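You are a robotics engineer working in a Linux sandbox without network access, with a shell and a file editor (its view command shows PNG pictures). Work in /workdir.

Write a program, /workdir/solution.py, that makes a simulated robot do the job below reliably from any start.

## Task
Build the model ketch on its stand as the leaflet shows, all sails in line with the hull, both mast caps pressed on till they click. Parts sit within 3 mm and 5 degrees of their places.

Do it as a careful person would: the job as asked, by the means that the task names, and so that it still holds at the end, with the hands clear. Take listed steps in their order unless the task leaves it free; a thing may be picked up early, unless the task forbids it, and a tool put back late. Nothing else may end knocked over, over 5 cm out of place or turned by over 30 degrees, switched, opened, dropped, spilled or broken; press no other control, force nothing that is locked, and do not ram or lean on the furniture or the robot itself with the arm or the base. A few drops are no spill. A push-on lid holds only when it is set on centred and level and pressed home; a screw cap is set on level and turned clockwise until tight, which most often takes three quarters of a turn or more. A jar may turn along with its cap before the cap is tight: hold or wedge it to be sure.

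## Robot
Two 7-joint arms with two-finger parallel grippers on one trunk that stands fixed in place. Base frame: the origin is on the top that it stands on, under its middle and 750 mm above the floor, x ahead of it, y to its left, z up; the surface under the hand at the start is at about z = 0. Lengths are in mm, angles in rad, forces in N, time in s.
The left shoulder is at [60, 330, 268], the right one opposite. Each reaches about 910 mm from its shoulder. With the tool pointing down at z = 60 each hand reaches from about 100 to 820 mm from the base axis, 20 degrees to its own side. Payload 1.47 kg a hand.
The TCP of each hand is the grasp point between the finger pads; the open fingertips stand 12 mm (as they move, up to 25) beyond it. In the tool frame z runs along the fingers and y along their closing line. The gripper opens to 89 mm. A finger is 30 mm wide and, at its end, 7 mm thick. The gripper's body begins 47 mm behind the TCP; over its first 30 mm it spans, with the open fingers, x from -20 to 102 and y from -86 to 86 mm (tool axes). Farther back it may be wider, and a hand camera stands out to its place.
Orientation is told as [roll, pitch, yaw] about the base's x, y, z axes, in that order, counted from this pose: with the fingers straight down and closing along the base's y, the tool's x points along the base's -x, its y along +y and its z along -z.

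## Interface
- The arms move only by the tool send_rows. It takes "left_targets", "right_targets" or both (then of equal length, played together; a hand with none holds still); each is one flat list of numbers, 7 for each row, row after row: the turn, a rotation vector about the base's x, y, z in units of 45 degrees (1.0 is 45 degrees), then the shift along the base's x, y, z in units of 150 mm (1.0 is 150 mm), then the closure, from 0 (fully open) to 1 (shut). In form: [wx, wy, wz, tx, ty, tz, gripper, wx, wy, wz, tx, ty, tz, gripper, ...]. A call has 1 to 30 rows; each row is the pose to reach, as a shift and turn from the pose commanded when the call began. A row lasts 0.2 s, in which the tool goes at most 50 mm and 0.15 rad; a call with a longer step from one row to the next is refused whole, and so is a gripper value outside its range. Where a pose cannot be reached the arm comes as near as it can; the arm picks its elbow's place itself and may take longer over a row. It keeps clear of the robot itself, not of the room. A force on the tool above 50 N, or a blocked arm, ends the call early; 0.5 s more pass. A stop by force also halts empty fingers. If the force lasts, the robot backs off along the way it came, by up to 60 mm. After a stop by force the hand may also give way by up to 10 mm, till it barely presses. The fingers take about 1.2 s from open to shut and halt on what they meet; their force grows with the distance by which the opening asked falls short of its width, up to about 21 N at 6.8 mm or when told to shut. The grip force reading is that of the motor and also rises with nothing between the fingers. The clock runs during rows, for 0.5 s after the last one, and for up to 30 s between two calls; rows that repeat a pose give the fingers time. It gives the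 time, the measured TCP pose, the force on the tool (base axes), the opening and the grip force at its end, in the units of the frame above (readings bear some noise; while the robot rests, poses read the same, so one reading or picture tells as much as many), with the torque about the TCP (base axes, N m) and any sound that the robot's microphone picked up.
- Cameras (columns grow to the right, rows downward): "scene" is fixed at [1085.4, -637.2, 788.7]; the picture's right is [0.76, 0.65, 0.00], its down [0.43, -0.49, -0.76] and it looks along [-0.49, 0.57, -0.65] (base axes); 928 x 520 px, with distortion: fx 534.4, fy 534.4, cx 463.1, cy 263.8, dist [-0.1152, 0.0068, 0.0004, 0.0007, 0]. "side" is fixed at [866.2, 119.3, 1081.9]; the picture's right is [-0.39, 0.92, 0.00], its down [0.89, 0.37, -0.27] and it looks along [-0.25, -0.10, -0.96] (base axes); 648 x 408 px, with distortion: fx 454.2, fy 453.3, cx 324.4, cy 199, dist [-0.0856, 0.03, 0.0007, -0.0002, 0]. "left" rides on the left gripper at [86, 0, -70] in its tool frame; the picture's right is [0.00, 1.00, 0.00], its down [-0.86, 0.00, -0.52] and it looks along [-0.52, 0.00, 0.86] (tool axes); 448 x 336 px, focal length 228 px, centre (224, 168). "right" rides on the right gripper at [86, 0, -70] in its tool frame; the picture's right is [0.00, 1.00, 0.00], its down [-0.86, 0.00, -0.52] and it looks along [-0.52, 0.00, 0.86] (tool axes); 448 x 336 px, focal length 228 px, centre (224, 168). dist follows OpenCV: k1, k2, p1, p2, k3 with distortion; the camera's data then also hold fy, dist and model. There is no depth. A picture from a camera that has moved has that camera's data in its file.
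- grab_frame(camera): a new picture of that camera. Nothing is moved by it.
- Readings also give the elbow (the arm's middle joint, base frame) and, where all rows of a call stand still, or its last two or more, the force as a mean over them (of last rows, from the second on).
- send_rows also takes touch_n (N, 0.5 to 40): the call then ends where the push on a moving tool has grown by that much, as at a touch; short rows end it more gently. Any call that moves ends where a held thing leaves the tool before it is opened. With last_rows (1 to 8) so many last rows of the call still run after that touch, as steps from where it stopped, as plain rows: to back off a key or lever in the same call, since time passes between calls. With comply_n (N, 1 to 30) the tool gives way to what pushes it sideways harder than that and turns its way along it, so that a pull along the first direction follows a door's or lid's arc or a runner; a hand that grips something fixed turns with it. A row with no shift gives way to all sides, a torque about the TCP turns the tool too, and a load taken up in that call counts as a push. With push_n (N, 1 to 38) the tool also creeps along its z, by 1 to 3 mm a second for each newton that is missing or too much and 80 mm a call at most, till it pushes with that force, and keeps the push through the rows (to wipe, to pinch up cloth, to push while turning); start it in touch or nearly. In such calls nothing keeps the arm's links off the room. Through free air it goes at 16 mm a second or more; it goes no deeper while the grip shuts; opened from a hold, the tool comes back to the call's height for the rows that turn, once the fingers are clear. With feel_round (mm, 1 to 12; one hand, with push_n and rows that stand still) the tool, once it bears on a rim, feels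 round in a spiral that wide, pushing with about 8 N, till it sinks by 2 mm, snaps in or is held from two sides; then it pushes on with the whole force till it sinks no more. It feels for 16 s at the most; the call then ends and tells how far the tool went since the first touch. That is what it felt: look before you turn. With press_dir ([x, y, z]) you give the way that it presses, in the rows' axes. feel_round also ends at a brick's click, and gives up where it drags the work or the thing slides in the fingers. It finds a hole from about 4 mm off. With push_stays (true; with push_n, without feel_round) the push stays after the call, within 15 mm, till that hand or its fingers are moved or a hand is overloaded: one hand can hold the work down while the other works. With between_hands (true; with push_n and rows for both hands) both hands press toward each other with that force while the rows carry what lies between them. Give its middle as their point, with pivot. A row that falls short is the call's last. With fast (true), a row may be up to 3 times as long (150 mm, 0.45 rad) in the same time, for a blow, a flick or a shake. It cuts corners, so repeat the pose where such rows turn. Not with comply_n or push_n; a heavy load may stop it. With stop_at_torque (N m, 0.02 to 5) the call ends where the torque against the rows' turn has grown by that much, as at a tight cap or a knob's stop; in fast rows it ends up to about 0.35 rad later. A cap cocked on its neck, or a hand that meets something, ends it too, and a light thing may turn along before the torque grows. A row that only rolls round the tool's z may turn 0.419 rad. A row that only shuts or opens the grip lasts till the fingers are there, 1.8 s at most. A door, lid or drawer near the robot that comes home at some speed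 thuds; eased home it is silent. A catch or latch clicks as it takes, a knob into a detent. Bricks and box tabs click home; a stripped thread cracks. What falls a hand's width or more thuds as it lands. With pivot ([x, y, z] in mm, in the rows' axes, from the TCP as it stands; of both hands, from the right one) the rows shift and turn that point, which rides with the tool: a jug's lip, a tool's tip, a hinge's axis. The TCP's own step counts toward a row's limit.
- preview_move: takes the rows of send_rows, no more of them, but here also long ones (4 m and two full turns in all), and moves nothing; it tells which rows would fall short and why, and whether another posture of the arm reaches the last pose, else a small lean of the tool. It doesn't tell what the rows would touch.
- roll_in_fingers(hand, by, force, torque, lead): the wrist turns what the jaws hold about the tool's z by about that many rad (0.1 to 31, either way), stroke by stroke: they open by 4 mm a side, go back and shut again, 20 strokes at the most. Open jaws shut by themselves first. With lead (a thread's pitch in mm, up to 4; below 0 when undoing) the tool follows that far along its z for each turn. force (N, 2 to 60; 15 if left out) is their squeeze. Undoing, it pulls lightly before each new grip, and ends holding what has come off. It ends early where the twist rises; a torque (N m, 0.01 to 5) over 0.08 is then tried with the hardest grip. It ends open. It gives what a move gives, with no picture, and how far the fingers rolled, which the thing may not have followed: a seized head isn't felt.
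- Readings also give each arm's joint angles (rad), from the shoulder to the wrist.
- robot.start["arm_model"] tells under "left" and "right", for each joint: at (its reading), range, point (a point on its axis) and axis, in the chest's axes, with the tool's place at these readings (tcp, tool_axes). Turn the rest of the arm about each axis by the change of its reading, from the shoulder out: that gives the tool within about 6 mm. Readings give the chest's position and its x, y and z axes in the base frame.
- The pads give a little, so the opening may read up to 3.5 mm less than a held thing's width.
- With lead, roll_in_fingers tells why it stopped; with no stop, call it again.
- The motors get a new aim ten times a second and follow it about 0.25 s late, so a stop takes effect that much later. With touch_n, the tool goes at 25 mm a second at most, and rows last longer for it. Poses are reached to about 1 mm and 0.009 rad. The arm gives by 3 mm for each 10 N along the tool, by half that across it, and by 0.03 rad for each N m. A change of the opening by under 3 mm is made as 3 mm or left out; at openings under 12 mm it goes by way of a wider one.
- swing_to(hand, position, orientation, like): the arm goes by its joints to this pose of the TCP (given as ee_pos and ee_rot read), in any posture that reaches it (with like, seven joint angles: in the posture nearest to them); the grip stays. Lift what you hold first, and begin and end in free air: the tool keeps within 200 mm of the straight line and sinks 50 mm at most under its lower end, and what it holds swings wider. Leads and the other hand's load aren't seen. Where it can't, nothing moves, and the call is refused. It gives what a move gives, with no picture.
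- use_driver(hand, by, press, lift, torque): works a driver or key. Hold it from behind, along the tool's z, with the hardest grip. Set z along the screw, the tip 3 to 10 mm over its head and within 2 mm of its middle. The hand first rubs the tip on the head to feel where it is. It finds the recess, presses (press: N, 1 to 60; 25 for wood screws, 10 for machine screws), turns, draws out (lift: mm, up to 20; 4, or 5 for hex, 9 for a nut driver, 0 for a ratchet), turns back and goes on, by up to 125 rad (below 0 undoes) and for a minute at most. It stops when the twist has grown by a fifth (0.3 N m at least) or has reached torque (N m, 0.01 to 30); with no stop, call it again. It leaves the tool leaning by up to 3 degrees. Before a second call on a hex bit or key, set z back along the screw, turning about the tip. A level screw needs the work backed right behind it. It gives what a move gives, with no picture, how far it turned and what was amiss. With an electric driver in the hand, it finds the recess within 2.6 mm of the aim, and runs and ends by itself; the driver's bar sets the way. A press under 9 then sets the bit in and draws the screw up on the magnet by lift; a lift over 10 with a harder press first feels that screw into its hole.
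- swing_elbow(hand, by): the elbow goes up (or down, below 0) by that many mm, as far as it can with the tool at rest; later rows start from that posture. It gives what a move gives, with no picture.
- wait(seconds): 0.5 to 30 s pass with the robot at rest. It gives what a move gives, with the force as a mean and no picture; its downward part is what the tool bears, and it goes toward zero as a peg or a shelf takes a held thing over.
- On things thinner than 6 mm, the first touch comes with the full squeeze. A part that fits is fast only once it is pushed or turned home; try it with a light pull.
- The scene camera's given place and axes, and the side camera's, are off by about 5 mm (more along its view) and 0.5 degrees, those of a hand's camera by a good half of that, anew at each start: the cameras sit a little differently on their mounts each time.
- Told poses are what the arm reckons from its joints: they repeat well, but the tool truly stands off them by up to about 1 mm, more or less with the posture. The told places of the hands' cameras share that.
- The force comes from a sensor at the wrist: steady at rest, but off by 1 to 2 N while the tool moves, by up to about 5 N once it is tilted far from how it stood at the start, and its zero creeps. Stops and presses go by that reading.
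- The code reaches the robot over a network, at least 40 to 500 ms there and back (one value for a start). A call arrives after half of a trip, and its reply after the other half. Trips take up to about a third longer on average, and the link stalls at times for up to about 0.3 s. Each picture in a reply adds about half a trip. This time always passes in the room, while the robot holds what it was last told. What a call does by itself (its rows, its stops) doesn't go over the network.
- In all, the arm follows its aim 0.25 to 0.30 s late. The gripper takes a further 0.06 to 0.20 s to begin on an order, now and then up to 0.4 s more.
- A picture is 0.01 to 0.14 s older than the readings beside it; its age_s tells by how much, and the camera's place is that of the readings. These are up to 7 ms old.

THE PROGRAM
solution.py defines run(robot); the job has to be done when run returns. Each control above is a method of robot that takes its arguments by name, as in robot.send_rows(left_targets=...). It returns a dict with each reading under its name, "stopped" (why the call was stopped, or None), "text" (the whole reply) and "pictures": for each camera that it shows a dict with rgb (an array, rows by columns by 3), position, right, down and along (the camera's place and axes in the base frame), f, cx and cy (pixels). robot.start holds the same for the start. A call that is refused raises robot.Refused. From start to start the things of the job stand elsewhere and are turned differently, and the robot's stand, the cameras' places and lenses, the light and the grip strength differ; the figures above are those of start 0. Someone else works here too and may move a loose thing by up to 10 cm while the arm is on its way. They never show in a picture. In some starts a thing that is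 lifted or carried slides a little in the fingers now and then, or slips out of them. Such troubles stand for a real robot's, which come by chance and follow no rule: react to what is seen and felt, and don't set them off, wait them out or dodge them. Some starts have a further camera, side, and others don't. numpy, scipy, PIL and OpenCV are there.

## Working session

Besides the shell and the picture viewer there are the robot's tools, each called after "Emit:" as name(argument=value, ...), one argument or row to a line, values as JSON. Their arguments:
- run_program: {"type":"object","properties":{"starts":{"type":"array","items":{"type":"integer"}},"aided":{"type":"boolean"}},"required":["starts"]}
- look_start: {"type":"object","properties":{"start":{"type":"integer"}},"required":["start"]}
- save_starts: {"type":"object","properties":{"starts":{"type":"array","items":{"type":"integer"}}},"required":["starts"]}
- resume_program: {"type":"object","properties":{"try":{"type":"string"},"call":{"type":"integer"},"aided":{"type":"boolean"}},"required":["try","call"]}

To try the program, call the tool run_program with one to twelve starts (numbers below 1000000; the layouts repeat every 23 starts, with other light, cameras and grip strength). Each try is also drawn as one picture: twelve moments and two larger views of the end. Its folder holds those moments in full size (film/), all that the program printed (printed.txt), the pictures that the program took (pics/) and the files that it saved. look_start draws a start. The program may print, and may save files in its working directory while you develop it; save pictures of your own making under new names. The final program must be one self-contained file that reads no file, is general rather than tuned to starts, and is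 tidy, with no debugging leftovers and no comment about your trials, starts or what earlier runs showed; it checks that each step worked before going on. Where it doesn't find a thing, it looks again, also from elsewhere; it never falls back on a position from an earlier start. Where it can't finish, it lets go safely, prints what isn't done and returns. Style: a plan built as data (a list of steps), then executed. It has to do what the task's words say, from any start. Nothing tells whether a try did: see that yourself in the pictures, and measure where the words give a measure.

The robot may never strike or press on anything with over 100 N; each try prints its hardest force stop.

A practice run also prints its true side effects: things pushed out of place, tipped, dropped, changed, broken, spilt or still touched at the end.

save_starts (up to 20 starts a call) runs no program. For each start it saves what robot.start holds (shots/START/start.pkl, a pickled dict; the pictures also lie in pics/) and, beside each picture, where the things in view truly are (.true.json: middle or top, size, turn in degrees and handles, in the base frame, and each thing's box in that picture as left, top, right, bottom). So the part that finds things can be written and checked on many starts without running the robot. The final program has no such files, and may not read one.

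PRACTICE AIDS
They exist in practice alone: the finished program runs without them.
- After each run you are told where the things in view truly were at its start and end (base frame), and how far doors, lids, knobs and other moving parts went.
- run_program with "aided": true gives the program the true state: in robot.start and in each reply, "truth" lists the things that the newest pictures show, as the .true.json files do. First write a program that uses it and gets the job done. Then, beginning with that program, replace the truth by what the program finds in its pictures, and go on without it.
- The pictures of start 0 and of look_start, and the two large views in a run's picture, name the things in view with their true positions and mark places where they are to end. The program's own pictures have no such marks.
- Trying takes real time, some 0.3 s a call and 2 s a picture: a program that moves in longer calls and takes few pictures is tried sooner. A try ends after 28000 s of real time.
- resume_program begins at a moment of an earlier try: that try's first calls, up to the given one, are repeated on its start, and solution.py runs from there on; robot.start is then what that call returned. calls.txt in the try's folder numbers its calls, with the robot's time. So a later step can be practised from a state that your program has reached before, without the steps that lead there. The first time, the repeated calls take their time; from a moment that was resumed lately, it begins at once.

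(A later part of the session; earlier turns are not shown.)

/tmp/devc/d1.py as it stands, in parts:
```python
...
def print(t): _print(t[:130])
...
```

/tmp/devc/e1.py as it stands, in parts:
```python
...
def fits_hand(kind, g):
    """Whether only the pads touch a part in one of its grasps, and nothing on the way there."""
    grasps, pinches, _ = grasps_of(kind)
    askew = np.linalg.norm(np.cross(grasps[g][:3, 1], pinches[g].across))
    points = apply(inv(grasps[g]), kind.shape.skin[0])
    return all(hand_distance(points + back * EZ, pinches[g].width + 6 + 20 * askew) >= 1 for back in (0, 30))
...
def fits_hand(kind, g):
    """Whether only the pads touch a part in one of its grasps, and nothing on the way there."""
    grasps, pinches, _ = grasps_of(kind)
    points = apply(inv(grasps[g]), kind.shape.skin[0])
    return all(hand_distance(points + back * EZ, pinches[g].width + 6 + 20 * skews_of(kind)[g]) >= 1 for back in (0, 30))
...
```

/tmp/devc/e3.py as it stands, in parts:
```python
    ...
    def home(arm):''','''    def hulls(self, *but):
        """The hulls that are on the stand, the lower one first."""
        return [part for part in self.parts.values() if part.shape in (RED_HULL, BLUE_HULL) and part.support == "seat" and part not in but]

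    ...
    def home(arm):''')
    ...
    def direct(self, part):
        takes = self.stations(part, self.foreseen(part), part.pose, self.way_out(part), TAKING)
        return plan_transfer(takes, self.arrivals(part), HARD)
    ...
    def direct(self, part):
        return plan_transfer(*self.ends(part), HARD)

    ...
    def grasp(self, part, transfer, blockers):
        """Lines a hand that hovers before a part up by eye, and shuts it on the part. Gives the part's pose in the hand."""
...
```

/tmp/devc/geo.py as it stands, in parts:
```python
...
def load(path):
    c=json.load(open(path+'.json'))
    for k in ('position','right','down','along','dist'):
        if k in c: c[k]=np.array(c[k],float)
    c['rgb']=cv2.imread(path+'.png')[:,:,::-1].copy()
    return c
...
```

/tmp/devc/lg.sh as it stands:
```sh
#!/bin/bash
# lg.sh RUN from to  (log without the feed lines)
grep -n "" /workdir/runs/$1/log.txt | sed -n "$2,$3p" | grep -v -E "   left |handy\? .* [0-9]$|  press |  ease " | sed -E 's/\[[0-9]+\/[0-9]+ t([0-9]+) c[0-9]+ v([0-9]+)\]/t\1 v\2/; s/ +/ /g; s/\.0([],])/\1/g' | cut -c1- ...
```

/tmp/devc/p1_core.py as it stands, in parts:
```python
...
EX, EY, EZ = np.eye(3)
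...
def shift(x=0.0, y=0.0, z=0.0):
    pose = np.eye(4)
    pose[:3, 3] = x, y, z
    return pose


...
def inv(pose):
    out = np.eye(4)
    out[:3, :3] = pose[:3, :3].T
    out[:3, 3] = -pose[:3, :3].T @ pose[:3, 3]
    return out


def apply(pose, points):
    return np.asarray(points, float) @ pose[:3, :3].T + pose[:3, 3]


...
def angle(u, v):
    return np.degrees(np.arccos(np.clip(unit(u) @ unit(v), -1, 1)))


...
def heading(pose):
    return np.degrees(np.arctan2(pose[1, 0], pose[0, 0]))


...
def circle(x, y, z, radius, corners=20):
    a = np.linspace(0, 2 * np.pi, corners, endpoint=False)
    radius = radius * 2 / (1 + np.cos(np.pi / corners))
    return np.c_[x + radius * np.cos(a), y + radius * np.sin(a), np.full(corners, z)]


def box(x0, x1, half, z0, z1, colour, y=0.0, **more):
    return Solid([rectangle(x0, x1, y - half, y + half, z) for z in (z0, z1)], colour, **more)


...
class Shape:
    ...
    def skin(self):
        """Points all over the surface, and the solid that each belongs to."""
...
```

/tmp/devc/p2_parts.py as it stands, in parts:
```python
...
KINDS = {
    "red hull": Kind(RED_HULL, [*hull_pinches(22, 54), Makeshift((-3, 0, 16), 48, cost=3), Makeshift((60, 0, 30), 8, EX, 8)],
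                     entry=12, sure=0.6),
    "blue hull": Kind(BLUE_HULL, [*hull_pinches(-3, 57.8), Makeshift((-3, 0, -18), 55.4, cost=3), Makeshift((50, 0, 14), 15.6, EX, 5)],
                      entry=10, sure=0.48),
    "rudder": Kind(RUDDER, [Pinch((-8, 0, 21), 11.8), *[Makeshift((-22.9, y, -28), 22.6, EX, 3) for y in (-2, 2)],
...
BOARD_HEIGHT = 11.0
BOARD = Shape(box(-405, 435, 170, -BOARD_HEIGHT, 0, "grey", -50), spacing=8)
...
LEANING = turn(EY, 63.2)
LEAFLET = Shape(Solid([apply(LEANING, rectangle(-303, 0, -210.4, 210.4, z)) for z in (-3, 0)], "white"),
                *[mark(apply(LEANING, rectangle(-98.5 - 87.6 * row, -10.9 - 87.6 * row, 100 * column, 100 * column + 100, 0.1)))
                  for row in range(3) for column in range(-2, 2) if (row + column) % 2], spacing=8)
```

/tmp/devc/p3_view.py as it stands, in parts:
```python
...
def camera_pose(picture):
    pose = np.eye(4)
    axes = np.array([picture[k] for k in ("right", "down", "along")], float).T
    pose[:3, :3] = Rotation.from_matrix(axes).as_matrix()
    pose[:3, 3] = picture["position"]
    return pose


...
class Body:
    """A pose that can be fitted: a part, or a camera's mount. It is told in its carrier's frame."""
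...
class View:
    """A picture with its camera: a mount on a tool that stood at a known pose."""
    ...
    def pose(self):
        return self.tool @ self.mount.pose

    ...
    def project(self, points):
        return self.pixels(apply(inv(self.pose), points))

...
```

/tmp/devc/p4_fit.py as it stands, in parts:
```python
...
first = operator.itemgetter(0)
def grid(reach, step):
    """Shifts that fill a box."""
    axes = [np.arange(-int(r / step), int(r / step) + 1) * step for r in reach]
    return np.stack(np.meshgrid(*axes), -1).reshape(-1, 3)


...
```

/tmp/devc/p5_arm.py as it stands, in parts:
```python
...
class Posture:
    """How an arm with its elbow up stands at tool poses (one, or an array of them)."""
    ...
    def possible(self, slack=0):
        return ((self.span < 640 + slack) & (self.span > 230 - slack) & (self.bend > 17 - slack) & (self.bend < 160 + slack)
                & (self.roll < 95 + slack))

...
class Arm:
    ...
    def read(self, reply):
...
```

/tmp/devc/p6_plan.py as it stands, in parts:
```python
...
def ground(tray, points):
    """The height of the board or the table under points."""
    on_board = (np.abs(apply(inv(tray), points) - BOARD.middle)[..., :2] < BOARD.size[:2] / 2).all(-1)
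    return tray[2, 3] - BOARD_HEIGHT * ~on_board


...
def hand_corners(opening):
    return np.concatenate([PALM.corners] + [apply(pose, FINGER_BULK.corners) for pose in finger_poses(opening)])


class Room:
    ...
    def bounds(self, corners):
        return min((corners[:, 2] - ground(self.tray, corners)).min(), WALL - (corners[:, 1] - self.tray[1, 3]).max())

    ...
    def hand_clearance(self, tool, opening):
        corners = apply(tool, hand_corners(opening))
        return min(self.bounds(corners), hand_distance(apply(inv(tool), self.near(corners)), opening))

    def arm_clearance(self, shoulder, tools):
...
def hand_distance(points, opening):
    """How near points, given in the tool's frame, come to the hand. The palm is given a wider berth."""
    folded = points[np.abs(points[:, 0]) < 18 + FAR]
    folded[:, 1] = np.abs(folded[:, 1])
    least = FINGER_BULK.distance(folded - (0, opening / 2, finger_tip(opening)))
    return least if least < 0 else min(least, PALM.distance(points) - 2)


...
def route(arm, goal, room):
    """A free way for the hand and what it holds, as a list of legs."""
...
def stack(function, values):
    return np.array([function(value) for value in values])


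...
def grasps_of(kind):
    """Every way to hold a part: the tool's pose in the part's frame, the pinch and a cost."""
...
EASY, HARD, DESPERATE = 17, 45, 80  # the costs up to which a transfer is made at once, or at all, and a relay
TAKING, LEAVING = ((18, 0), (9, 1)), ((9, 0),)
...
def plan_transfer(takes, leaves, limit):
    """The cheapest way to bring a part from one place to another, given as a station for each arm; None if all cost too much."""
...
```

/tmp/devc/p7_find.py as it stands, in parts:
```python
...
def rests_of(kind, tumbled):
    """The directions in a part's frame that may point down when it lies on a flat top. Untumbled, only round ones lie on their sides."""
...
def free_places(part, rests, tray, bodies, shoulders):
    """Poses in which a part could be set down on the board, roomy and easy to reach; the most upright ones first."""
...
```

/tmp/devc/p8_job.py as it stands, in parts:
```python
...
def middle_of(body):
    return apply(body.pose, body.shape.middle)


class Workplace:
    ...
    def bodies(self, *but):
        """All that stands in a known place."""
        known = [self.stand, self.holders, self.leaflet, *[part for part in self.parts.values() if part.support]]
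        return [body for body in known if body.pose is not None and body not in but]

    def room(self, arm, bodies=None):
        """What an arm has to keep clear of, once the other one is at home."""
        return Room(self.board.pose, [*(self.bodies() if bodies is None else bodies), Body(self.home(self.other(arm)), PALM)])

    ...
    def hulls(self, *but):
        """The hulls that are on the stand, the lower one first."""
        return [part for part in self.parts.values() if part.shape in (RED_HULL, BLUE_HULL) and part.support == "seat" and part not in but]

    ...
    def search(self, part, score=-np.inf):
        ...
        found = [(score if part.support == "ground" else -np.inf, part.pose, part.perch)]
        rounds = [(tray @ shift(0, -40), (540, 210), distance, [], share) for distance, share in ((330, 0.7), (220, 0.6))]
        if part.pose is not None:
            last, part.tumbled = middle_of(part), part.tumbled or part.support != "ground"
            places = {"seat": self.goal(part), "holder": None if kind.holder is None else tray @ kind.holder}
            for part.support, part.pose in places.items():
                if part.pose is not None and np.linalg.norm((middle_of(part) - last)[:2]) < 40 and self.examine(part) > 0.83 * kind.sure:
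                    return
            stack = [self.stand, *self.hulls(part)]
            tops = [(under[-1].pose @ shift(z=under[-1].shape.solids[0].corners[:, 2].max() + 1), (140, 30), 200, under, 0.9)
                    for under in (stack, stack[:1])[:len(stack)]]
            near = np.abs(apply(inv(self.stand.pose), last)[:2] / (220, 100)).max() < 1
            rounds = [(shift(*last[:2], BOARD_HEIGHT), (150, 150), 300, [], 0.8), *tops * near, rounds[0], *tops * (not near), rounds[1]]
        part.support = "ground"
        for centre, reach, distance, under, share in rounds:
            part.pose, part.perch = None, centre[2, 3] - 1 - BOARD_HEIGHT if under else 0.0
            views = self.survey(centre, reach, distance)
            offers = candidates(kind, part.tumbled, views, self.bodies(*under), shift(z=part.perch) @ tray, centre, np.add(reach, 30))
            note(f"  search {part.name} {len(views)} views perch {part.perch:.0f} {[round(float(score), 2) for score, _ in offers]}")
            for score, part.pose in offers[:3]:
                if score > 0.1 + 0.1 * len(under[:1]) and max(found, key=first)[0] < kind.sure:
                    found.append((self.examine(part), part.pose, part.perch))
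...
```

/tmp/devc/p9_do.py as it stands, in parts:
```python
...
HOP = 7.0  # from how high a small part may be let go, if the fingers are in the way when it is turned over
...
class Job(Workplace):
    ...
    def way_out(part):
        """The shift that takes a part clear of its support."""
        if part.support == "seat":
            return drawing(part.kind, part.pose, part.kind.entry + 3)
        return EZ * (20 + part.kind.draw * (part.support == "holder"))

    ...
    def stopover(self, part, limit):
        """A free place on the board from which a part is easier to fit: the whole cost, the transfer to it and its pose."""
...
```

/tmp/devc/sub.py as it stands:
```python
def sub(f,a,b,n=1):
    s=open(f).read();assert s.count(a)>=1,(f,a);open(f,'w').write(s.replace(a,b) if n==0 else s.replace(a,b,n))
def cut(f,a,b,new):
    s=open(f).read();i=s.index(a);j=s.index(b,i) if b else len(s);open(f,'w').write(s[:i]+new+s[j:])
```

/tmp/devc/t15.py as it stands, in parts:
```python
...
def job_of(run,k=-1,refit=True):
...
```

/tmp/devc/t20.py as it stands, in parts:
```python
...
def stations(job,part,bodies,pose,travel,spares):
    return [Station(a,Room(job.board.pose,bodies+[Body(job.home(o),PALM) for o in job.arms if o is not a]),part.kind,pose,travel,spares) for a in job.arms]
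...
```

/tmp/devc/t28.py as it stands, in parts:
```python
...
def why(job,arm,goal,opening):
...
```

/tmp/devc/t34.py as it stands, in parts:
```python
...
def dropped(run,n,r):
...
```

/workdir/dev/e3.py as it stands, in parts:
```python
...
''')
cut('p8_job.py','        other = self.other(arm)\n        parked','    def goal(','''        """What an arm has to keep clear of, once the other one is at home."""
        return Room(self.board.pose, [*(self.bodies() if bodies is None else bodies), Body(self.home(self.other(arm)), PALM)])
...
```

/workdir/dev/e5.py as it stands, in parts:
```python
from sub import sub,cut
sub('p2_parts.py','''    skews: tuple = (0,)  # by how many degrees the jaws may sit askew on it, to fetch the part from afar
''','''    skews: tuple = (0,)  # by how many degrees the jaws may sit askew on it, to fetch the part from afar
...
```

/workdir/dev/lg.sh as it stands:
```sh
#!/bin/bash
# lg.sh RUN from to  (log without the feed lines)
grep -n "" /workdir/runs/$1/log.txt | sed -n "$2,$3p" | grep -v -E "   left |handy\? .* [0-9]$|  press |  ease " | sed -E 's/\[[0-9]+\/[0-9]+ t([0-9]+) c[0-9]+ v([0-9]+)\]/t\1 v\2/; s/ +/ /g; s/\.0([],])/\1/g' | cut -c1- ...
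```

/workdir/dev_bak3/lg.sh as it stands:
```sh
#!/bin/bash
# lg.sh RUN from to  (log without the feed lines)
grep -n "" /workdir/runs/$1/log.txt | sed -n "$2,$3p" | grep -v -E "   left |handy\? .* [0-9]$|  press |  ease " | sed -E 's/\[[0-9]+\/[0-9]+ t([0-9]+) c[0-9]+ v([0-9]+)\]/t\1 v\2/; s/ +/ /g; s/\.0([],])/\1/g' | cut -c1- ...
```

```bash
cd /workdir; dev/lg.sh 031_start10 14 50 200; echo; dev/lg.sh 031_start5 14 90 200
```

```text
14:t201 v17 found dinghy 0.46 at [ 618.4 -212.6 19.5] hd 141.1 tilt 0.1 TRUE [621, -215, 19] 149.0 0
15:t201 v17 found mizzen cap 0.46 at [ 684.6 -193.9 18.8] hd -142.5 tilt 89.8 TRUE [653, 228, 18] -178.0 90
16:t201 v17 found main cap 0.44 at [653.1 225.6 18.3] hd 175.7 tilt 90.0 TRUE [653, 228, 18] -178.0 90
17:t201 v17 == fit red hull
19:t250 v19 lead 0.56 0.23
20:t250 v19 examined blue hull ground 2 views 0.55 (0.56) at [807.5 275.9 33.6] hd -95.2 tilt 0.3 TRUE [808, 275, 34] -95.0 0
21:t250 v19 handy? blue hull None
22:t250 v19 stopovers [19] enough 24
23:t250 v19 take blue hull left cost 10.7 tilt 8 grasp [-3. -1.6 8.6] z [ 0. 0.14 -0.99] x [-1. 0. 0.] open 75.8
24:t269 v20 hover 0.64 at [807.5 275.7 33.6] hd -95.1 tilt 0.2 TRUE [808, 275, 34] -95.0 0
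25:t277 v21 gripped 58.3 force [ 0. -0.1 0.1]
26:t282 v23 held [0.34 0.37] gain [ 0.01 -0.03] opening 58.3 moved [-0.4 -0.2 0.6] [ 1.2 0. -0.1] force [ 0.2 -0.3 -2. ]
27:t282 v23 SETBACK no free way
28:t319 v25 review stand 0.67 [0.1 0. ]
29:t319 v25 SETBACK there is no place for the blue hull
30:t353 v27 review stand 0.69 [0.5 0.1]
31:t353 v27 SETBACK there is no place for the blue hull
32:t386 v29 review stand 0.66 [0.5 0.1]
33:t386 v29 SETBACK there is no place for the blue hull
34:t420 v31 review stand 0.70 [0.8 0. ]
35:t420 v31 SETBACK there is no place for the blue hull
36:t452 v33 review stand 0.66 [0.8 0. ]
37:t452 v33 SETBACK there is no place for the blue hull
38:t485 v35 review stand 0.69 [0.9 0.1]
39:t485 v35 SETBACK there is no place for the blue hull
40:t519 v37 review stand 0.66 [1. 0.1]
41:t566 v37 END

14:t199 v17 found main cap 0.43 at [669.1 103.9 18.3] hd -164.5 tilt 90.0 TRUE [669, 103, 18] -166.0 90
15:t199 v17 found lifebuoy 0.42 at [855.9 -76.8 15.1] hd -0.1 tilt 0.1 TRUE [856, -77, 15] 157.0 0
16:t199 v17 found cabin 0.41 at [ 706.8 -570.9 14.3] hd 64.2 tilt 0.2 TRUE [706, -571, 15] -115.0 0
17:t199 v17 == fit red hull
18:t242 v19 lead 0.84 0.55
19:t242 v19 examined red hull ground 2 views 0.82 (0.84) at [ 825.2 -328.5 27.1] hd 90.0 tilt 0.0 TRUE [825, -330, 28] 90.0 0
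20:t242 v19 handy? red hull None
21:t242 v19 stopovers [105] enough 32
22:t242 v19 take red hull right cost 14.7 tilt 16 grasp [-3. 3.2 33. ] z [ 0. -0.28 -0.96] x [-1. 0. 0.] open 72
23:t265 v20 hover 0.85 at [ 825.2 -328.9 27. ] hd 90.0 tilt 0.1 TRUE [825, -330, 28] 90.0 0
24:t275 v21 gripped 52.7 force [-1.4 -0.2 3. ]
25:t279 v23 wide 0.40 0.87
26:t279 v23 held [0.4 0.46] gain [0.02 0.01] opening 52.7 moved [-0.3 1.5 0.2] [-16.1 0.1 -0.1] force [-0.3 -0.2 -1. ]
27:t287 v24 held [0.87 0.87] gain [0. 0.] opening 52.7 moved [-0. 0. 0.] [-0. -0. 0.] force [-0.2 -0.1 -0.8]
30:t314 v26 lead 0.85 0.44
31:t314 v26 examined red hull ground 2 views 0.84 (0.85) at [ 803.8 -254.3 30.7] hd 90.0 tilt 2.3 TRUE [803, -255, 32] 90.0 2
32:t314 v26 handy? red hull None
33:t314 v26 stopovers [100] enough 24
34:t314 v26 take red hull right cost 10.3 tilt 9 grasp [-3. 1.3 31.1] z [ 0. -0.14 -0.99] x [-1. 0. 0.] open 72
35:t325 v27 hover 0.86 at [ 803.6 -254.4 31. ] hd 90.0 tilt 2.2 TRUE [803, -255, 32] 90.0 2
36:t334 v28 gripped 53.3 force [-0.2 -0.1 0.5]
37:t338 v30 wide 0.30 0.87
38:t338 v30 held [0.3 0.29] gain [0.12 0.13] opening 53.3 moved [ 0. 1. -0.1] [-9. 0. 0.1] force [ 0. 0. -0.7]
39:t344 v31 held [0.85 0.87] gain [0. 0.] opening 53.3 moved [-0. -0. 0.] [ 0. -0. -0.] force [-0.2 -0.1 -0.8]
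41:t371 v33 lead 0.85 0.46
42:t371 v33 examined red hull ground 2 views 0.84 (0.85) at [ 803.9 -255.4 30.4] hd 90.2 tilt 2.4 TRUE [804, -256, 32] 90.0 2
43:t371 v33 handy? red hull None
44:t371 v33 stopovers [100] enough 24
45:t371 v33 take red hull right cost 10.2 tilt 9 grasp [-3. 1.3 31.1] z [ 0. -0.14 -0.99] x [-1. 0. 0.] open 72
46:t381 v34 hover 0.85 at [ 803.6 -255.4 30.9] hd 90.3 tilt 2.2 TRUE [804, -256, 32] 90.0 2
47:t389 v35 gripped 53.3 force [-0.3 -0.2 0.5]
48:t393 v37 wide 0.13 0.86
49:t393 v37 held [0.13 0.12] gain [0.3 0.31] opening 53.3 moved [-0.1 1. -0.2] [-9.2 0. 0.3] force [-0.2 -0.1 -0.9]
50:t400 v38 held [0.85 0.86] gain [-0. -0.] opening 53.3 moved [-0. 0. 0.] [ 0. -0. -0.] force [-0.5 -0.3 -0.7]
53:t442 v40 lead 0.58 0.25
54:t442 v40 examined blue hull ground 2 views 0.57 (0.58) at [822.4 118.7 34.8] hd 90.0 tilt 0.9 TRUE [823, 119, 34] 90.0 0
55:t442 v40 handy? blue hull None
56:t442 v40 stopovers [117] enough 43
57:t442 v40 take blue hull left cost 27.0 tilt 41 grasp [-6.9 2.8 12.4] z [-0.59 -0.28 -0.76] x [-0.79 0. 0.61] open 75.8
58:t461 v41 hover 0.69 at [822.8 118.7 34.3] hd 90.1 tilt 0.4 TRUE [823, 119, 34] 90.0 0
59:t464 v41 SETBACK the fingers met something beside the blue hull
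60:t481 v43 review stand 0.68 [2.3 0.4]
61:t519 v45 lead 0.84 0.51
62:t519 v45 examined red hull ground 2 views 0.81 (0.84) at [ 805. -256.2 31. ] hd 89.9 tilt 2.1 TRUE [805, -257, 32] 90.0 2
63:t519 v45 handy? red hull None
64:t519 v45 stopovers [101] enough 25
65:t519 v45 take red hull right cost 10.9 tilt 10 grasp [-4.4 1.6 33. ] z [ 0.13 -0.14 -0.98] x [-0.99 0. -0.13] open 72
66:t543 v46 hover 0.84 at [ 804.9 -256.3 31.2] hd 89.9 tilt 2.1 TRUE [805, -257, 32] 90.0 2
67:t551 v47 gripped 53.6 force [-0.3 -0.7 2.4]
68:t555 v49 wide 0.39 0.85
69:t555 v49 held [0.39 0.4 ] gain [0.32 0.32] opening 53.6 moved [ 0.3 1. -0. ] [-8.2 0. 0.2] force [-0.1 -0.5 -0.8]
70:t563 v50 held [0.84 0.85] gain [-0. -0.] opening 53.6 moved [-0. 0. -0.] [-0.2 0. 0. ] force [ 0. -0.5 -0.7]
73:t594 v52 lead 0.83 0.46
74:t594 v52 examined red hull ground 2 views 0.82 (0.83) at [ 804.1 -254.7 30.2] hd 89.6 tilt 2.3 TRUE [804, -256, 32] 89.0 2
75:t594 v52 handy? red hull None
76:t594 v52 stopovers [100] enough 24
77:t594 v52 take red hull right cost 10.1 tilt 9 grasp [-3. 1.3 31.1] z [ 0. -0.14 -0.99] x [-1. 0. 0.] open 72
78:t603 v53 hover 0.86 at [ 804. -255. 30.5] hd 89.5 tilt 2.2 TRUE [804, -256, 32] 89.0 2
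79:t611 v54 gripped 53.3 force [ 0. -0.2 0.3]
80:t615 v56 held [0.46 0.46] gain [0.27 0.26] opening 53.3 moved [-0.3 0.1 0. ] [-0.7 -0.1 0.4] force [-0.1 -0.3 -1.1]
81:t615 v56 SETBACK no free way
82:t644 v58 review stand 0.68 [0.3 0. ]
83:t644 v58 SETBACK there is no place for the red hull
84:t675 v60 review stand 0.71 [0.4 0.1]
85:t675 v60 SETBACK there is no place for the red hull
86:t706 v62 review stand 0.70 [0.6 0.1]
87:t706 v62 SETBACK there is no place for the red hull
88:t738 v64 review stand 0.73 [0.3 0. ]
89:t738 v64 SETBACK there is no place for the red hull
90:t768 v66 review stand 0.74 [0.2 0. ]
```

```bash
cd /workdir; ls runs/031_start5/ runs/031_start5/film | head -30; python - <<'E'
from PIL import Image
import glob
fs=['shots/5/pics/000_scene.png','shots/4/pics/000_scene.png']
import os
fs=[glob.glob('shots/%d/**/*scene.png'%k,recursive=True)[0] for k in (5,4)]
im=[Image.open(f).resize((700,392)) for f in fs]
o=Image.new('RGB',(1400,392));[o.paste(i,(700*k,0)) for k,i in enumerate(im)];o.save('v/a.png')
E
grep -n -A22 "^def free_places" dev_bak3/p7_find.py
```

```text
runs/031_start5/:
calls.pkl
calls.txt
film
film.png
log.txt
meta.pkl
pics
printed.txt
solution.py

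runs/031_start5/film:
00_0s.png
01_17s.png
02_49s.png
03_95s.png
04_124s.png
05_178s.png
06_251s.png
07_348s.png
08_433s.png
09_560s.png
10_787s.png
11_846s.png
200:def free_places(part, tray, bodies, shoulders):
201-    """Poses in which a part could be set down on the board, roomy and easy to reach; upright ones first."""
202-    kind, shape = part.kind, part.shape
203-    things = cKDTree(Room(tray, bodies).points[:, :2])
204-    spots = apply(tray, grid((390, 140, 0), 26) + BOARD.middle * (1, 1, 0))
205-    distances = np.linalg.norm((spots[:, None] - shoulders)[..., :2], axis=2)
206-    reach = (np.abs(distances.min(1) - 430) / 80) ** 2 + np.linalg.norm(spots - middle_of(part), axis=1) / 250
207-    ranked = []
208-    for pose in postures(kind, np.zeros(3), rests_of(kind, part.tumbled), 30):
209-        pose = lowered(shape, turn(EZ, heading(tray)) @ pose, 0)
210-        shadow = np.unique(np.round(apply(pose, shape.skin[0])[:, :2] / 10), axis=0) * 10
211-        gaps = things.query(spots[:, None, :2] + shadow, distance_upper_bound=50)[0].min(1)
212-        costs = np.where(gaps > 16, reach + ((50 - gaps).clip(0) / 15) ** 2, np.inf)
213-        for _ in range(5):
214-            k = costs.argmin()
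215-            ranked.append((costs[k] + angle(pose[:3, 2], EZ) / 8, shift(*spots[k]) @ pose))
216-            costs[np.linalg.norm(spots - spots[k], axis=1) < 120] = np.inf
217-    return [pose for cost, pose in sorted(ranked, key=first)[:45] if cost < np.inf]
```

View /workdir/v/a.png

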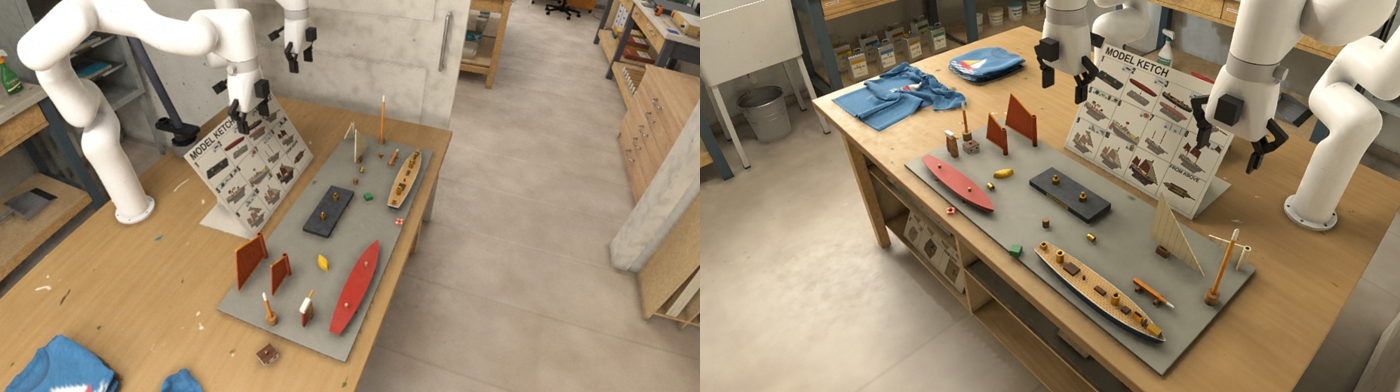

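```bash
cd /workdir/dev; pkill -f t38.py; pkill -f t34.py; python - <<'E'
from sub import sub,cut
sub('p8_job.py',"""            stack = [self.stand, *self.hulls(part)]
            tops = [(under[-1].pose @ shift(z=under[-1].shape.solids[0].corners[:, 2].max() + 1), (140, 30), 200, under, 0.9)
                    for under in (stack, stack[:1])[:len(stack)]]
            near = np.abs(apply(inv(self.stand.pose), last)[:2] / (220, 100)).max() < 1
            rounds = [(shift(*last[:2], BOARD_HEIGHT), (150, 150), 300, [], 0.8), *tops * near, rounds[0], *tops * (not near), rounds[1]]
""","""            pile = [self.stand, *self.hulls(part)]
            tops = [(under[-1].pose @ shift(z=under[-1].shape.solids[0].corners[:, 2].max() + 1), (140, 30), 200, under, 0.9)
                    for under in (pile, pile[:1])[:len(pile)]]
            by_stand = np.abs(apply(inv(self.stand.pose), last)[:2] / (220, 100)).max() < 1
            wider = [*tops, rounds[0]] if by_stand else [rounds[0], *tops]
            rounds = [(shift(*last[:2], BOARD_HEIGHT), (150, 150), 300, [], 0.8), *wider, rounds[1]]
""")
sub('p7_find.py','''set down on the board, roomy''','''set down on the board or before it, roomy''')
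sub('p7_find.py',"""    spots = apply(tray, grid((390, 140, 0), 26) + BOARD.middle * (1, 1, 0))
""","""    spots = apply(tray, grid((390, 286, 0), 26) + (15, 96, 0))
    spots[:, 2] = ground(tray, spots)
""")
sub('p2_parts.py',"""for z in (-3, 0)], "white"),
""","""for z in (-3, 0)], "white"),
                box(-190, 0, 212, 0, 2, "white", drawn=False),
""")
E
python - <<'E'
import sys;sys.path.insert(0,'/workdir/dev')
from t15 import *
job=job_of('031_start5',20)
print(job.leaflet.pose, job.stand.pose[:3,3], LEAFLET.corners.min(0),LEAFLET.corners.max(0))
S=pickle.load(open('../shots/5/start.pkl','rb'));p=S['pictures']['scene'];v=View(p,Body(camera_pose(p)))
im=v.rgb.copy()
for s in LEAFLET.solids:
    c=v.project(apply(job.leaflet.pose,s.corners))
    for a,b in s.edges: cv2.line(im,tuple(c[a].astype(int)),tuple(c[b].astype(int)),(0,255,0),1)
spots = apply(job.board.pose, grid((390, 286, 0), 26) + (15, 96, 0))
for c in v.project(spots): cv2.circle(im,tuple(c.astype(int)),1,(255,0,255),-1)
cv2.imwrite('../v/a.png',im[100:,100:700,::-1])
E
```

```text
[[  1.    -0.03  -0.   472.34]
 [  0.03   1.    -0.01 -81.47]
 [  0.     0.01   1.     0.51]
 [  0.     0.     0.     1.  ]] [ 649.9  -114.71   11.  ] [-190.   -212.     -1.35] [  0.   212.   270.45]
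```

View /workdir/v/a.png

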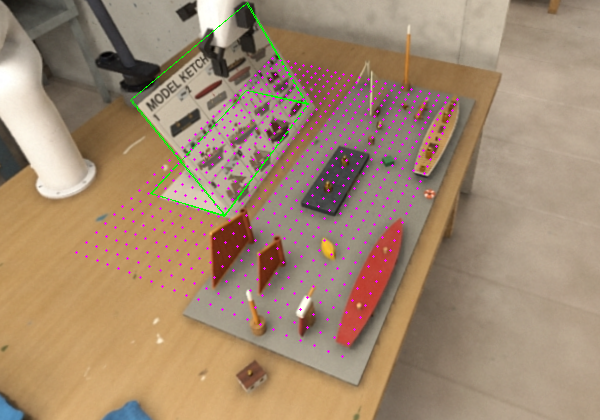

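```bash
cd /workdir/dev; python - <<'E'
from sub import sub,cut
sub('p7_find.py',"grid((390, 286, 0), 26)","grid((470, 286, 0), 26)")
sub('p2_parts.py',"box(-190, 0, 212","box(-165, 0, 212")
E
cat > t39.py <<'E'
"far hulls: plan and route"
from t28 import *
def chain(job,p):
    for _ in range(3):
        t0=time.time();d=job.direct(p)
        if d and d.cost<=EASY: print('  direct',d.arm.side,round(d.cost));return
        s=job.stopover(p,d.cost-4 if d else HARD)
        if not s: print('  none',d and d.cost);return
        c,t,pose=s;arm=t.arm;print('  via',round(c),arm.side,round(t.cost),apply(pose,p.shape.middle).round(),round(heading(pose)),'skew %.0f'%np.degrees(np.arcsin(np.linalg.norm(np.cross(t.grasp[:3,1],t.pinch.across)))),'%.0fs'%(time.time()-t0))
        tool=shift(*job.way_out(p))@p.pose@t.first@t.grasp;arm.pose=arm.aim=tool;arm.wind=float(Posture(arm.shoulder,tool).wind);arm.opening=t.pinch.width
        p.pose,p.support,arm.held=inv(t.grasp),None,p
        goal=shift(z=20+25*p.kind.large)@pose@t.last@t.grasp
        try: L=route(arm,goal,job.room(arm));print('    route',len(L),[l[-1][:3,3].round().tolist() for l in L])
        except NoWay: print('    NO WAY');why(job,arm,goal,arm.opening)
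        p.pose,p.support,arm.held=pose@t.last,'ground',None;arm.pose=arm.aim=job.home(arm)
if __name__=='__main__':
  for run in sys.argv[1].split(','):
    job=job_of(run,17)
    for n in sys.argv[2].split(','):
        print(run,n);chain(job,job.parts[n])
E
timeout 500 python t39.py 031_start5,031_start10 'red hull,blue hull'
```

```text
031_start5 red hull
  stopovers [24] enough 39 
  via 24 right 24 [ 449. -515.   17.] 90 skew 16 4s
    route 3 [[802.0, -332.0, 225.0], [446.0, -519.0, 225.0], [446.0, -519.0, 83.0]]
  direct right 0
031_start5 blue hull
  stopovers [29] enough 40 
  via 29 left 26 [450. 343.  23.] -90 skew 16 3s
    route 3 [[772.0, 121.0, 345.0], [453.0, 354.0, 345.0], [453.0, 354.0, 79.0]]
  direct left 3
031_start10 red hull
  direct right 4
031_start10 blue hull
  stopovers [12] enough 23 
  via 12 left 11 [425. 418.  23.] -120 skew 8 3s
    route 3 [[756.0, 286.0, 262.0], [428.0, 425.0, 262.0], [428.0, 425.0, 76.0]]
  direct left 1
```

```bash
cd /workdir/dev; cat > t40.py <<'E'
from t34 import *
import cProfile,pstats
n=sys.argv[2];K=KINDS[n];print([r.round(2) for r in rests_of(K,True)],len(grasps_of(K)[0]))
r=rests_of(K,True)[int(sys.argv[3])]
job,p=dropped(sys.argv[1],n,r);now=job.bodies(p);print(middle_of(p))
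takes=job.stations(p,now,p.pose,job.way_out(p),TAKING);g,pi,c=grasps_of(K)
def go():
  for pose in itertools.islice(free_places(p,[-EZ],job.board.pose,now,[a.shoulder for a in job.arms]),8):
    for hop in (0,HOP):
        t0=time.time();L=job.stations(p,now,shift(z=hop)@pose,20*EZ,LEAVING)
        raw=[int(np.isfinite(a.costs.min(1)+b.costs.min(1)).sum()) for a,b in zip(takes,L)]
        t=plan_transfer(takes,L,HARD)
        print(pose[:3,3].round(),hop,raw,t and (round(t.cost),angle((p.pose@t.first@t.grasp)[:3,2],-EZ).round(),angle((pose@t.last@t.grasp)[:3,2],-EZ).round()),'%.1fs'%(time.time()-t0),flush=True)
cProfile.run('go()','/tmp/w/p');pstats.Stats('/tmp/w/p').sort_stats('cumtime').print_stats(12)
E
timeout 500 python t40.py 030_start1 hatch 2 1 2>&1 | cut -c1-150 | grep -v "^$"
```

```text
[array([-0., -0., -1.]), array([0., 0., 1.]), array([ 0., -1.,  0.])] 10752
[624.46 109.76  21.9 ]
[480. 184.  11.] 0 [100, 0] None 1.0s
[480. 184.  11.] 7.0 [248, 0] None 2.1s
[480. 184.  11.] 0 [64, 0] None 0.1s
[480. 184.  11.] 7.0 [180, 0] None 0.3s
[480. 184.  11.] 0 [88, 0] None 0.2s
[480. 184.  11.] 7.0 [240, 0] None 0.5s
[480. 418.   0.] 0 [88, 0] None 0.1s
[480. 418.   0.] 7.0 [240, 0] None 0.3s
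[480. 418.   0.] 0 [88, 0] None 0.2s
[480. 418.   0.] 7.0 [240, 0] None 0.4s
[480. 418.   0.] 0 [64, 0] None 0.1s
[480. 418.   0.] 7.0 [180, 0] None 0.3s
[ 480. -206.   11.] 0 [0, 0] None 0.1s
[ 480. -206.   11.] 7.0 [4, 0] None 0.1s
[ 480. -206.   11.] 0 [0, 0] None 0.1s
[ 480. -206.   11.] 7.0 [4, 0] None 0.1s
Mon Dec 28 01:18:17 2026    /tmp/w/p
         1254691 function calls (1254643 primitive calls) in 6.085 seconds
   Ordered by: cumulative time
   List reduced from 241 to 12 due to restriction <12>
   ncalls  tottime  percall  cumtime  percall filename:lineno(function)
        1    0.000    0.000    6.085    6.085 {built-in method builtins.exec}
        1    0.000    0.000    6.085    6.085 <string>:1(<module>)
        1    0.002    0.002    6.085    6.085 /workdir/dev/t40.py:7(go)
       16    0.021    0.001    4.676    0.292 /workdir/dev/p6_plan.py:264(plan_transfer)
     5664    0.107    0.000    4.540    0.001 /workdir/dev/p6_plan.py:214(examine)
     6582    0.023    0.000    3.784    0.001 /workdir/dev/p6_plan.py:39(hand_clearance)
     6582    1.731    0.000    1.830    0.000 /workdir/dev/p6_plan.py:26(near)
     7102    0.194    0.000    1.509    0.000 /workdir/dev/p6_plan.py:59(hand_distance)
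       16    0.000    0.000    1.338    0.084 /workdir/dev/p9_do.py:18(stations)
    12874    0.509    0.000    1.302    0.000 /workdir/dev/p1_core.py:221(distance)
       32    0.273    0.009    1.279    0.040 /workdir/dev/p6_plan.py:189(__init__)
      736    0.267    0.000    1.070    0.001 /workdir/dev/p5_arm.py:21(__init__)
```

```bash
cd /workdir/dev; cat > t41.py <<'E'
from t34 import *
n=sys.argv[2];K=KINDS[n]
r=rests_of(K,True)[int(sys.argv[3])]
for rep in range(3):
  job,p=dropped(sys.argv[1],n,r);now=job.bodies(p);print(middle_of(p),p.pose[:3,2].round(2))
  takes=job.stations(p,now,p.pose,job.way_out(p),TAKING);g,pi,c=grasps_of(K)
  for pose in itertools.islice(free_places(p,[-EZ],job.board.pose,now,[a.shoulder for a in job.arms]),0,8,4):
    L=job.stations(p,now,shift(z=HOP)@pose,20*EZ,LEAVING)
    for a,b in zip(takes,L):
        T=c+a.costs.min(1)+b.costs.min(1);idx=[i for i in np.argsort(T) if T[i]<HARD];F=[i for i in idx if fits_hand(K,i)]
        print(' ',pose[:3,3].round(),a.arm.side,len(idx),len(F))
        for i in F[:60:15]:
            out=[]
            for s in (a,b):
                tool=s.pose@s.turns[s.costs[i].argmin()]@g[i];w=pi[i].width
                cl={x.name:min(hand_distance(apply(inv(tool@shift(z=-k))@x.pose,x.shape.skin[0]),w+9) for k in (0,30,60)) for x in now};m=min(cl,key=cl.get)
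                out.append('tilt %.0f %s %.1f gr %.1f arm %.0f poss %d'%(angle(tool[:3,2],-EZ),m,cl[m],s.room.bounds(apply(tool,hand_corners(w+9))),s.room.arm_clearance(s.arm.shoulder,tool[None]),Posture(s.arm.shoulder,tool@shift(z=-60)).possible(3)))
            print('     %.0f'%T[i],out)
E
timeout 500 python t41.py 030_start1 hatch 2 1 2>&1 | cut -c1-170
```

```text
[624.46 109.76  21.9 ] [0.93 0.38 0.  ]
  [480. 184.  11.] left 260 260
     9 ['tilt 0 blue hull -0.2 gr 2.3 arm 20 poss 1', 'tilt 90 stand -21.6 gr -88.0 arm -13 poss 1']
     10 ['tilt 8 stand 18.0 gr 1.6 arm 20 poss 1', 'tilt 82 stand -15.1 gr -20.3 arm 1 poss 1']
     11 ['tilt 0 blue hull -0.2 gr 2.3 arm 20 poss 1', 'tilt 90 stand -21.6 gr -88.0 arm -13 poss 1']
     11 ['tilt 0 mizzen cap 14.5 gr 2.3 arm 20 poss 1', 'tilt 90 stand -21.6 gr -28.0 arm -10 poss 1']
  [480. 184.  11.] right 0 0
  [480. 418.   0.] left 260 260
     9 ['tilt 0 blue hull -0.2 gr 2.3 arm 20 poss 1', 'tilt 90 foresail -27.7 gr -99.0 arm -51 poss 1']
     10 ['tilt 0 bowsprit 2.0 gr 5.8 arm 20 poss 1', 'tilt 90 foresail -27.5 gr -99.0 arm -49 poss 1']
     11 ['tilt 8 blue hull 6.4 gr 1.0 arm 20 poss 1', 'tilt 82 foresail -33.3 gr -84.9 arm -37 poss 1']
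     12 ['tilt 8 mizzen cap 14.5 gr 1.0 arm 20 poss 1', 'tilt 82 foresail -33.6 gr -26.4 arm -35 poss 1']
  [480. 418.   0.] right 0 0
[567.49 130.43  21.9 ] [ 0.17 -0.99  0.  ]
  [480. 184.  11.] left 264 264
     8 ['tilt 8 bowsprit -8.9 gr 1.6 arm 20 poss 1', 'tilt 82 stand -15.1 gr -73.8 arm 1 poss 1']
     10 ['tilt 8 bowsprit -8.6 gr 4.6 arm 20 poss 1', 'tilt 82 stand -14.7 gr -73.4 arm 1 poss 1']
     11 ['tilt 0 bowsprit -7.0 gr 2.3 arm 20 poss 1', 'tilt 90 stand -21.6 gr -88.0 arm -13 poss 1']
     11 ['tilt 8 bowsprit -8.8 gr 2.5 arm 20 poss 1', 'tilt 82 stand -14.9 gr -73.7 arm 1 poss 1']
  [480. 184.  11.] right 108 108
     10 ['tilt 75 red hull -16.4 gr -57.4 arm -7 poss 1', 'tilt 15 foresail -9.7 gr 2.0 arm 20 poss 1']
     12 ['tilt 68 red hull -17.4 gr -39.1 arm 15 poss 1', 'tilt 23 foresail 6.3 gr 2.8 arm 20 poss 1']
     14 ['tilt 82 blue hull -26.1 gr -19.1 arm -24 poss 1', 'tilt 8 stand 18.0 gr 8.1 arm 20 poss 1']
     15 ['tilt 82 blue hull -25.9 gr -18.9 arm -24 poss 1', 'tilt 8 stand 18.0 gr 9.1 arm 20 poss 1']
  [480. 418.   0.] left 264 264
     8 ['tilt 8 bowsprit -8.9 gr 1.6 arm 20 poss 1', 'tilt 82 foresail -33.4 gr -84.8 arm -37 poss 1']
     10 ['tilt 8 bowsprit -8.6 gr 4.6 arm 20 poss 1', 'tilt 82 foresail -33.2 gr -84.4 arm -37 poss 1']
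     11 ['tilt 0 bowsprit -7.0 gr 2.3 arm 20 poss 1', 'tilt 90 foresail -27.7 gr -44.0 arm -51 poss 1']
     11 ['tilt 15 blue hull -11.3 gr 1.8 arm 20 poss 1', 'tilt 75 foresail -29.5 gr -63.2 arm -15 poss 1']
  [480. 418.   0.] right 0 0
[592.11  88.12  21.9 ] [1.   0.08 0.  ]
  [480. 158.  11.] left 260 260
     10 ['tilt 8 blue hull 11.2 gr 1.6 arm 20 poss 1', 'tilt 82 stand -15.0 gr -20.3 arm -1 poss 1']
     11 ['tilt 0 blue hull 3.1 gr 4.3 arm 20 poss 1', 'tilt 90 stand -21.6 gr -33.0 arm -32 poss 0']
     12 ['tilt 8 blue hull 11.6 gr 4.6 arm 20 poss 1', 'tilt 82 stand -14.6 gr -19.9 arm -3 poss 1']
     12 ['tilt 8 blue hull 11.7 gr 5.6 arm 20 poss 1', 'tilt 82 stand -14.5 gr -19.8 arm -3 poss 1']
  [480. 158.  11.] right 0 0
  [ 480. -206.   11.] left 4 4
     17 ['tilt 23 stand 18.0 gr 1.3 arm 20 poss 1', 'tilt 68 large sail -12.5 gr 4.6 arm -4 poss 1']
  [ 480. -206.   11.] right 176 176
     10 ['tilt 0 blue hull 2.9 gr 2.3 arm 20 poss 1', 'tilt 90 small sail -34.4 gr -88.0 arm -51 poss 1']
     12 ['tilt 0 blue hull 7.7 gr 4.3 arm 20 poss 1', 'tilt 90 small sail -34.7 gr -83.0 arm -47 poss 1']
     13 ['tilt 0 blue hull 7.7 gr 4.3 arm 20 poss 1', 'tilt 90 small sail -34.7 gr -28.0 arm -47 poss 1']
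     14 ['tilt 0 blue hull 7.9 gr 5.8 arm 20 poss 1', 'tilt 90 small sail -34.7 gr -28.0 arm -47 poss 1']
```

```bash
cd /workdir/dev; cat > t42.py <<'E'
"calls around a time: t42.py RUN t0 t1"
import pickle,sys,numpy as np
np.set_printoptions(precision=1,suppress=True,linewidth=200)
L=pickle.load(open('/workdir/runs/%s/calls.pkl'%sys.argv[1],'rb'));s=sys.argv[4]
for k,(n,a,r) in enumerate(L):
    if float(sys.argv[2])<=r.get('time',-1)<=float(sys.argv[3]) and s+'_ee_pos' in r:
        print(k,n[:9],a,r['time'],np.array(r[s+'_ee_pos']),'F',np.array(r[s+'_ft_force']),'T',np.array(r[s+'_torque']).round(2).tolist(),'el',np.array(r[s+'_elbow']).round(),r[s+'_opening'],(r.get('stopped') or '')[:70],r.get('heard') or '')
E
python t42.py 031_start5 452 468 left; python - <<'E'
from t28 import *
job=job_of('031_start5',40);L=pickle.load(open('/workdir/runs/031_start5/calls.pkl','rb'));arm=job.arms[0]
for k in (238,239,240,241):
    r=L[k][2]
    if 'left_ee_pos' not in r: continue
    arm.read(r);P=Posture(arm.shoulder,arm.pose);room=job.room(arm)
    print(k,P.elbow.round(),arm.elbow,P.wrist.round(),P.hub.round(),'span %.0f bend %.0f roll %.0f'%(P.span,P.bend,P.roll),room.arm_clearance(arm.shoulder,arm.pose[None]),room.hand_clearance(arm.pose,arm.opening))
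print(job.parts['long mast'].pose[:3,3])
E
```

```text
235 send_rows {} 454.4 [698.2  48.  222.7] F [ 0.2 -0.6  0.1] T [0.08, 0.04, 0.03] el [270. 222. 450.] 76.0  
236 send_rows {} 457.6 [767.6 110.9 135.3] F [ 0.2  0.1 -0.1] T [-0.02, 0.03, -0.02] el [302. 290. 437.] 76.0  
237 send_rows {} 459.8 [802.3 143.   92. ] F [ 0.4  0.1 -0.2] T [-0.02, 0.05, -0.04] el [334. 328. 384.] 76.0  
238 send_rows {} 461.0 [802.3 143.1  91.9] F [ 0.3 -0.2  0. ] T [0.02, 0.03, -0.01] el [334. 328. 384.] 76.0  
240 send_rows {} 462.5 [810.1 133.1  81.4] F [ 0.3 -0.2 -0.2] T [0.0, 0.02, -0.02] el [341. 320. 367.] 76.0  
241 send_rows {'touch_n': 5} 464.2 [821.5 134.9  84. ] F [ 0.2 -0.6  0.1] T [0.07, 0.03, 0.01] el [343. 318. 359.] 76.0 stopped in row 2 (left hand): the arm was blocked (forearm on somethin 
242 send_rows {} 465.9 [801.7 166.6 128.2] F [ 0.4 -0.3 -0.2] T [0.01, 0.02, -0.02] el [323. 339. 407.] 76.0  
243 send_rows {} 467.2 [801.7 166.4 127.9] F [ 0.3 -0.2 -0.4] T [-0.02, 0.02, -0.01] el [323. 338. 406.] 80.0  
238 [331. 297. 386.] [334.1 327.9 384. ] [663. 256. 278.] [732. 288. 279.] span 607 bend 46 roll 49 20.0 18.0
240 [338. 292. 369.] [341. 320. 367.] [670. 247. 267.] [740. 276. 270.] span 616 bend 46 roll 48 20.0 14.68758112423356
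241 [340. 292. 361.] [343.2 317.9 358.9] [675. 246. 265.] [745. 276. 271.] span 621 bend 46 roll 47 20.0 14.447066077084898
[674.66 295.62  11.  ]
```

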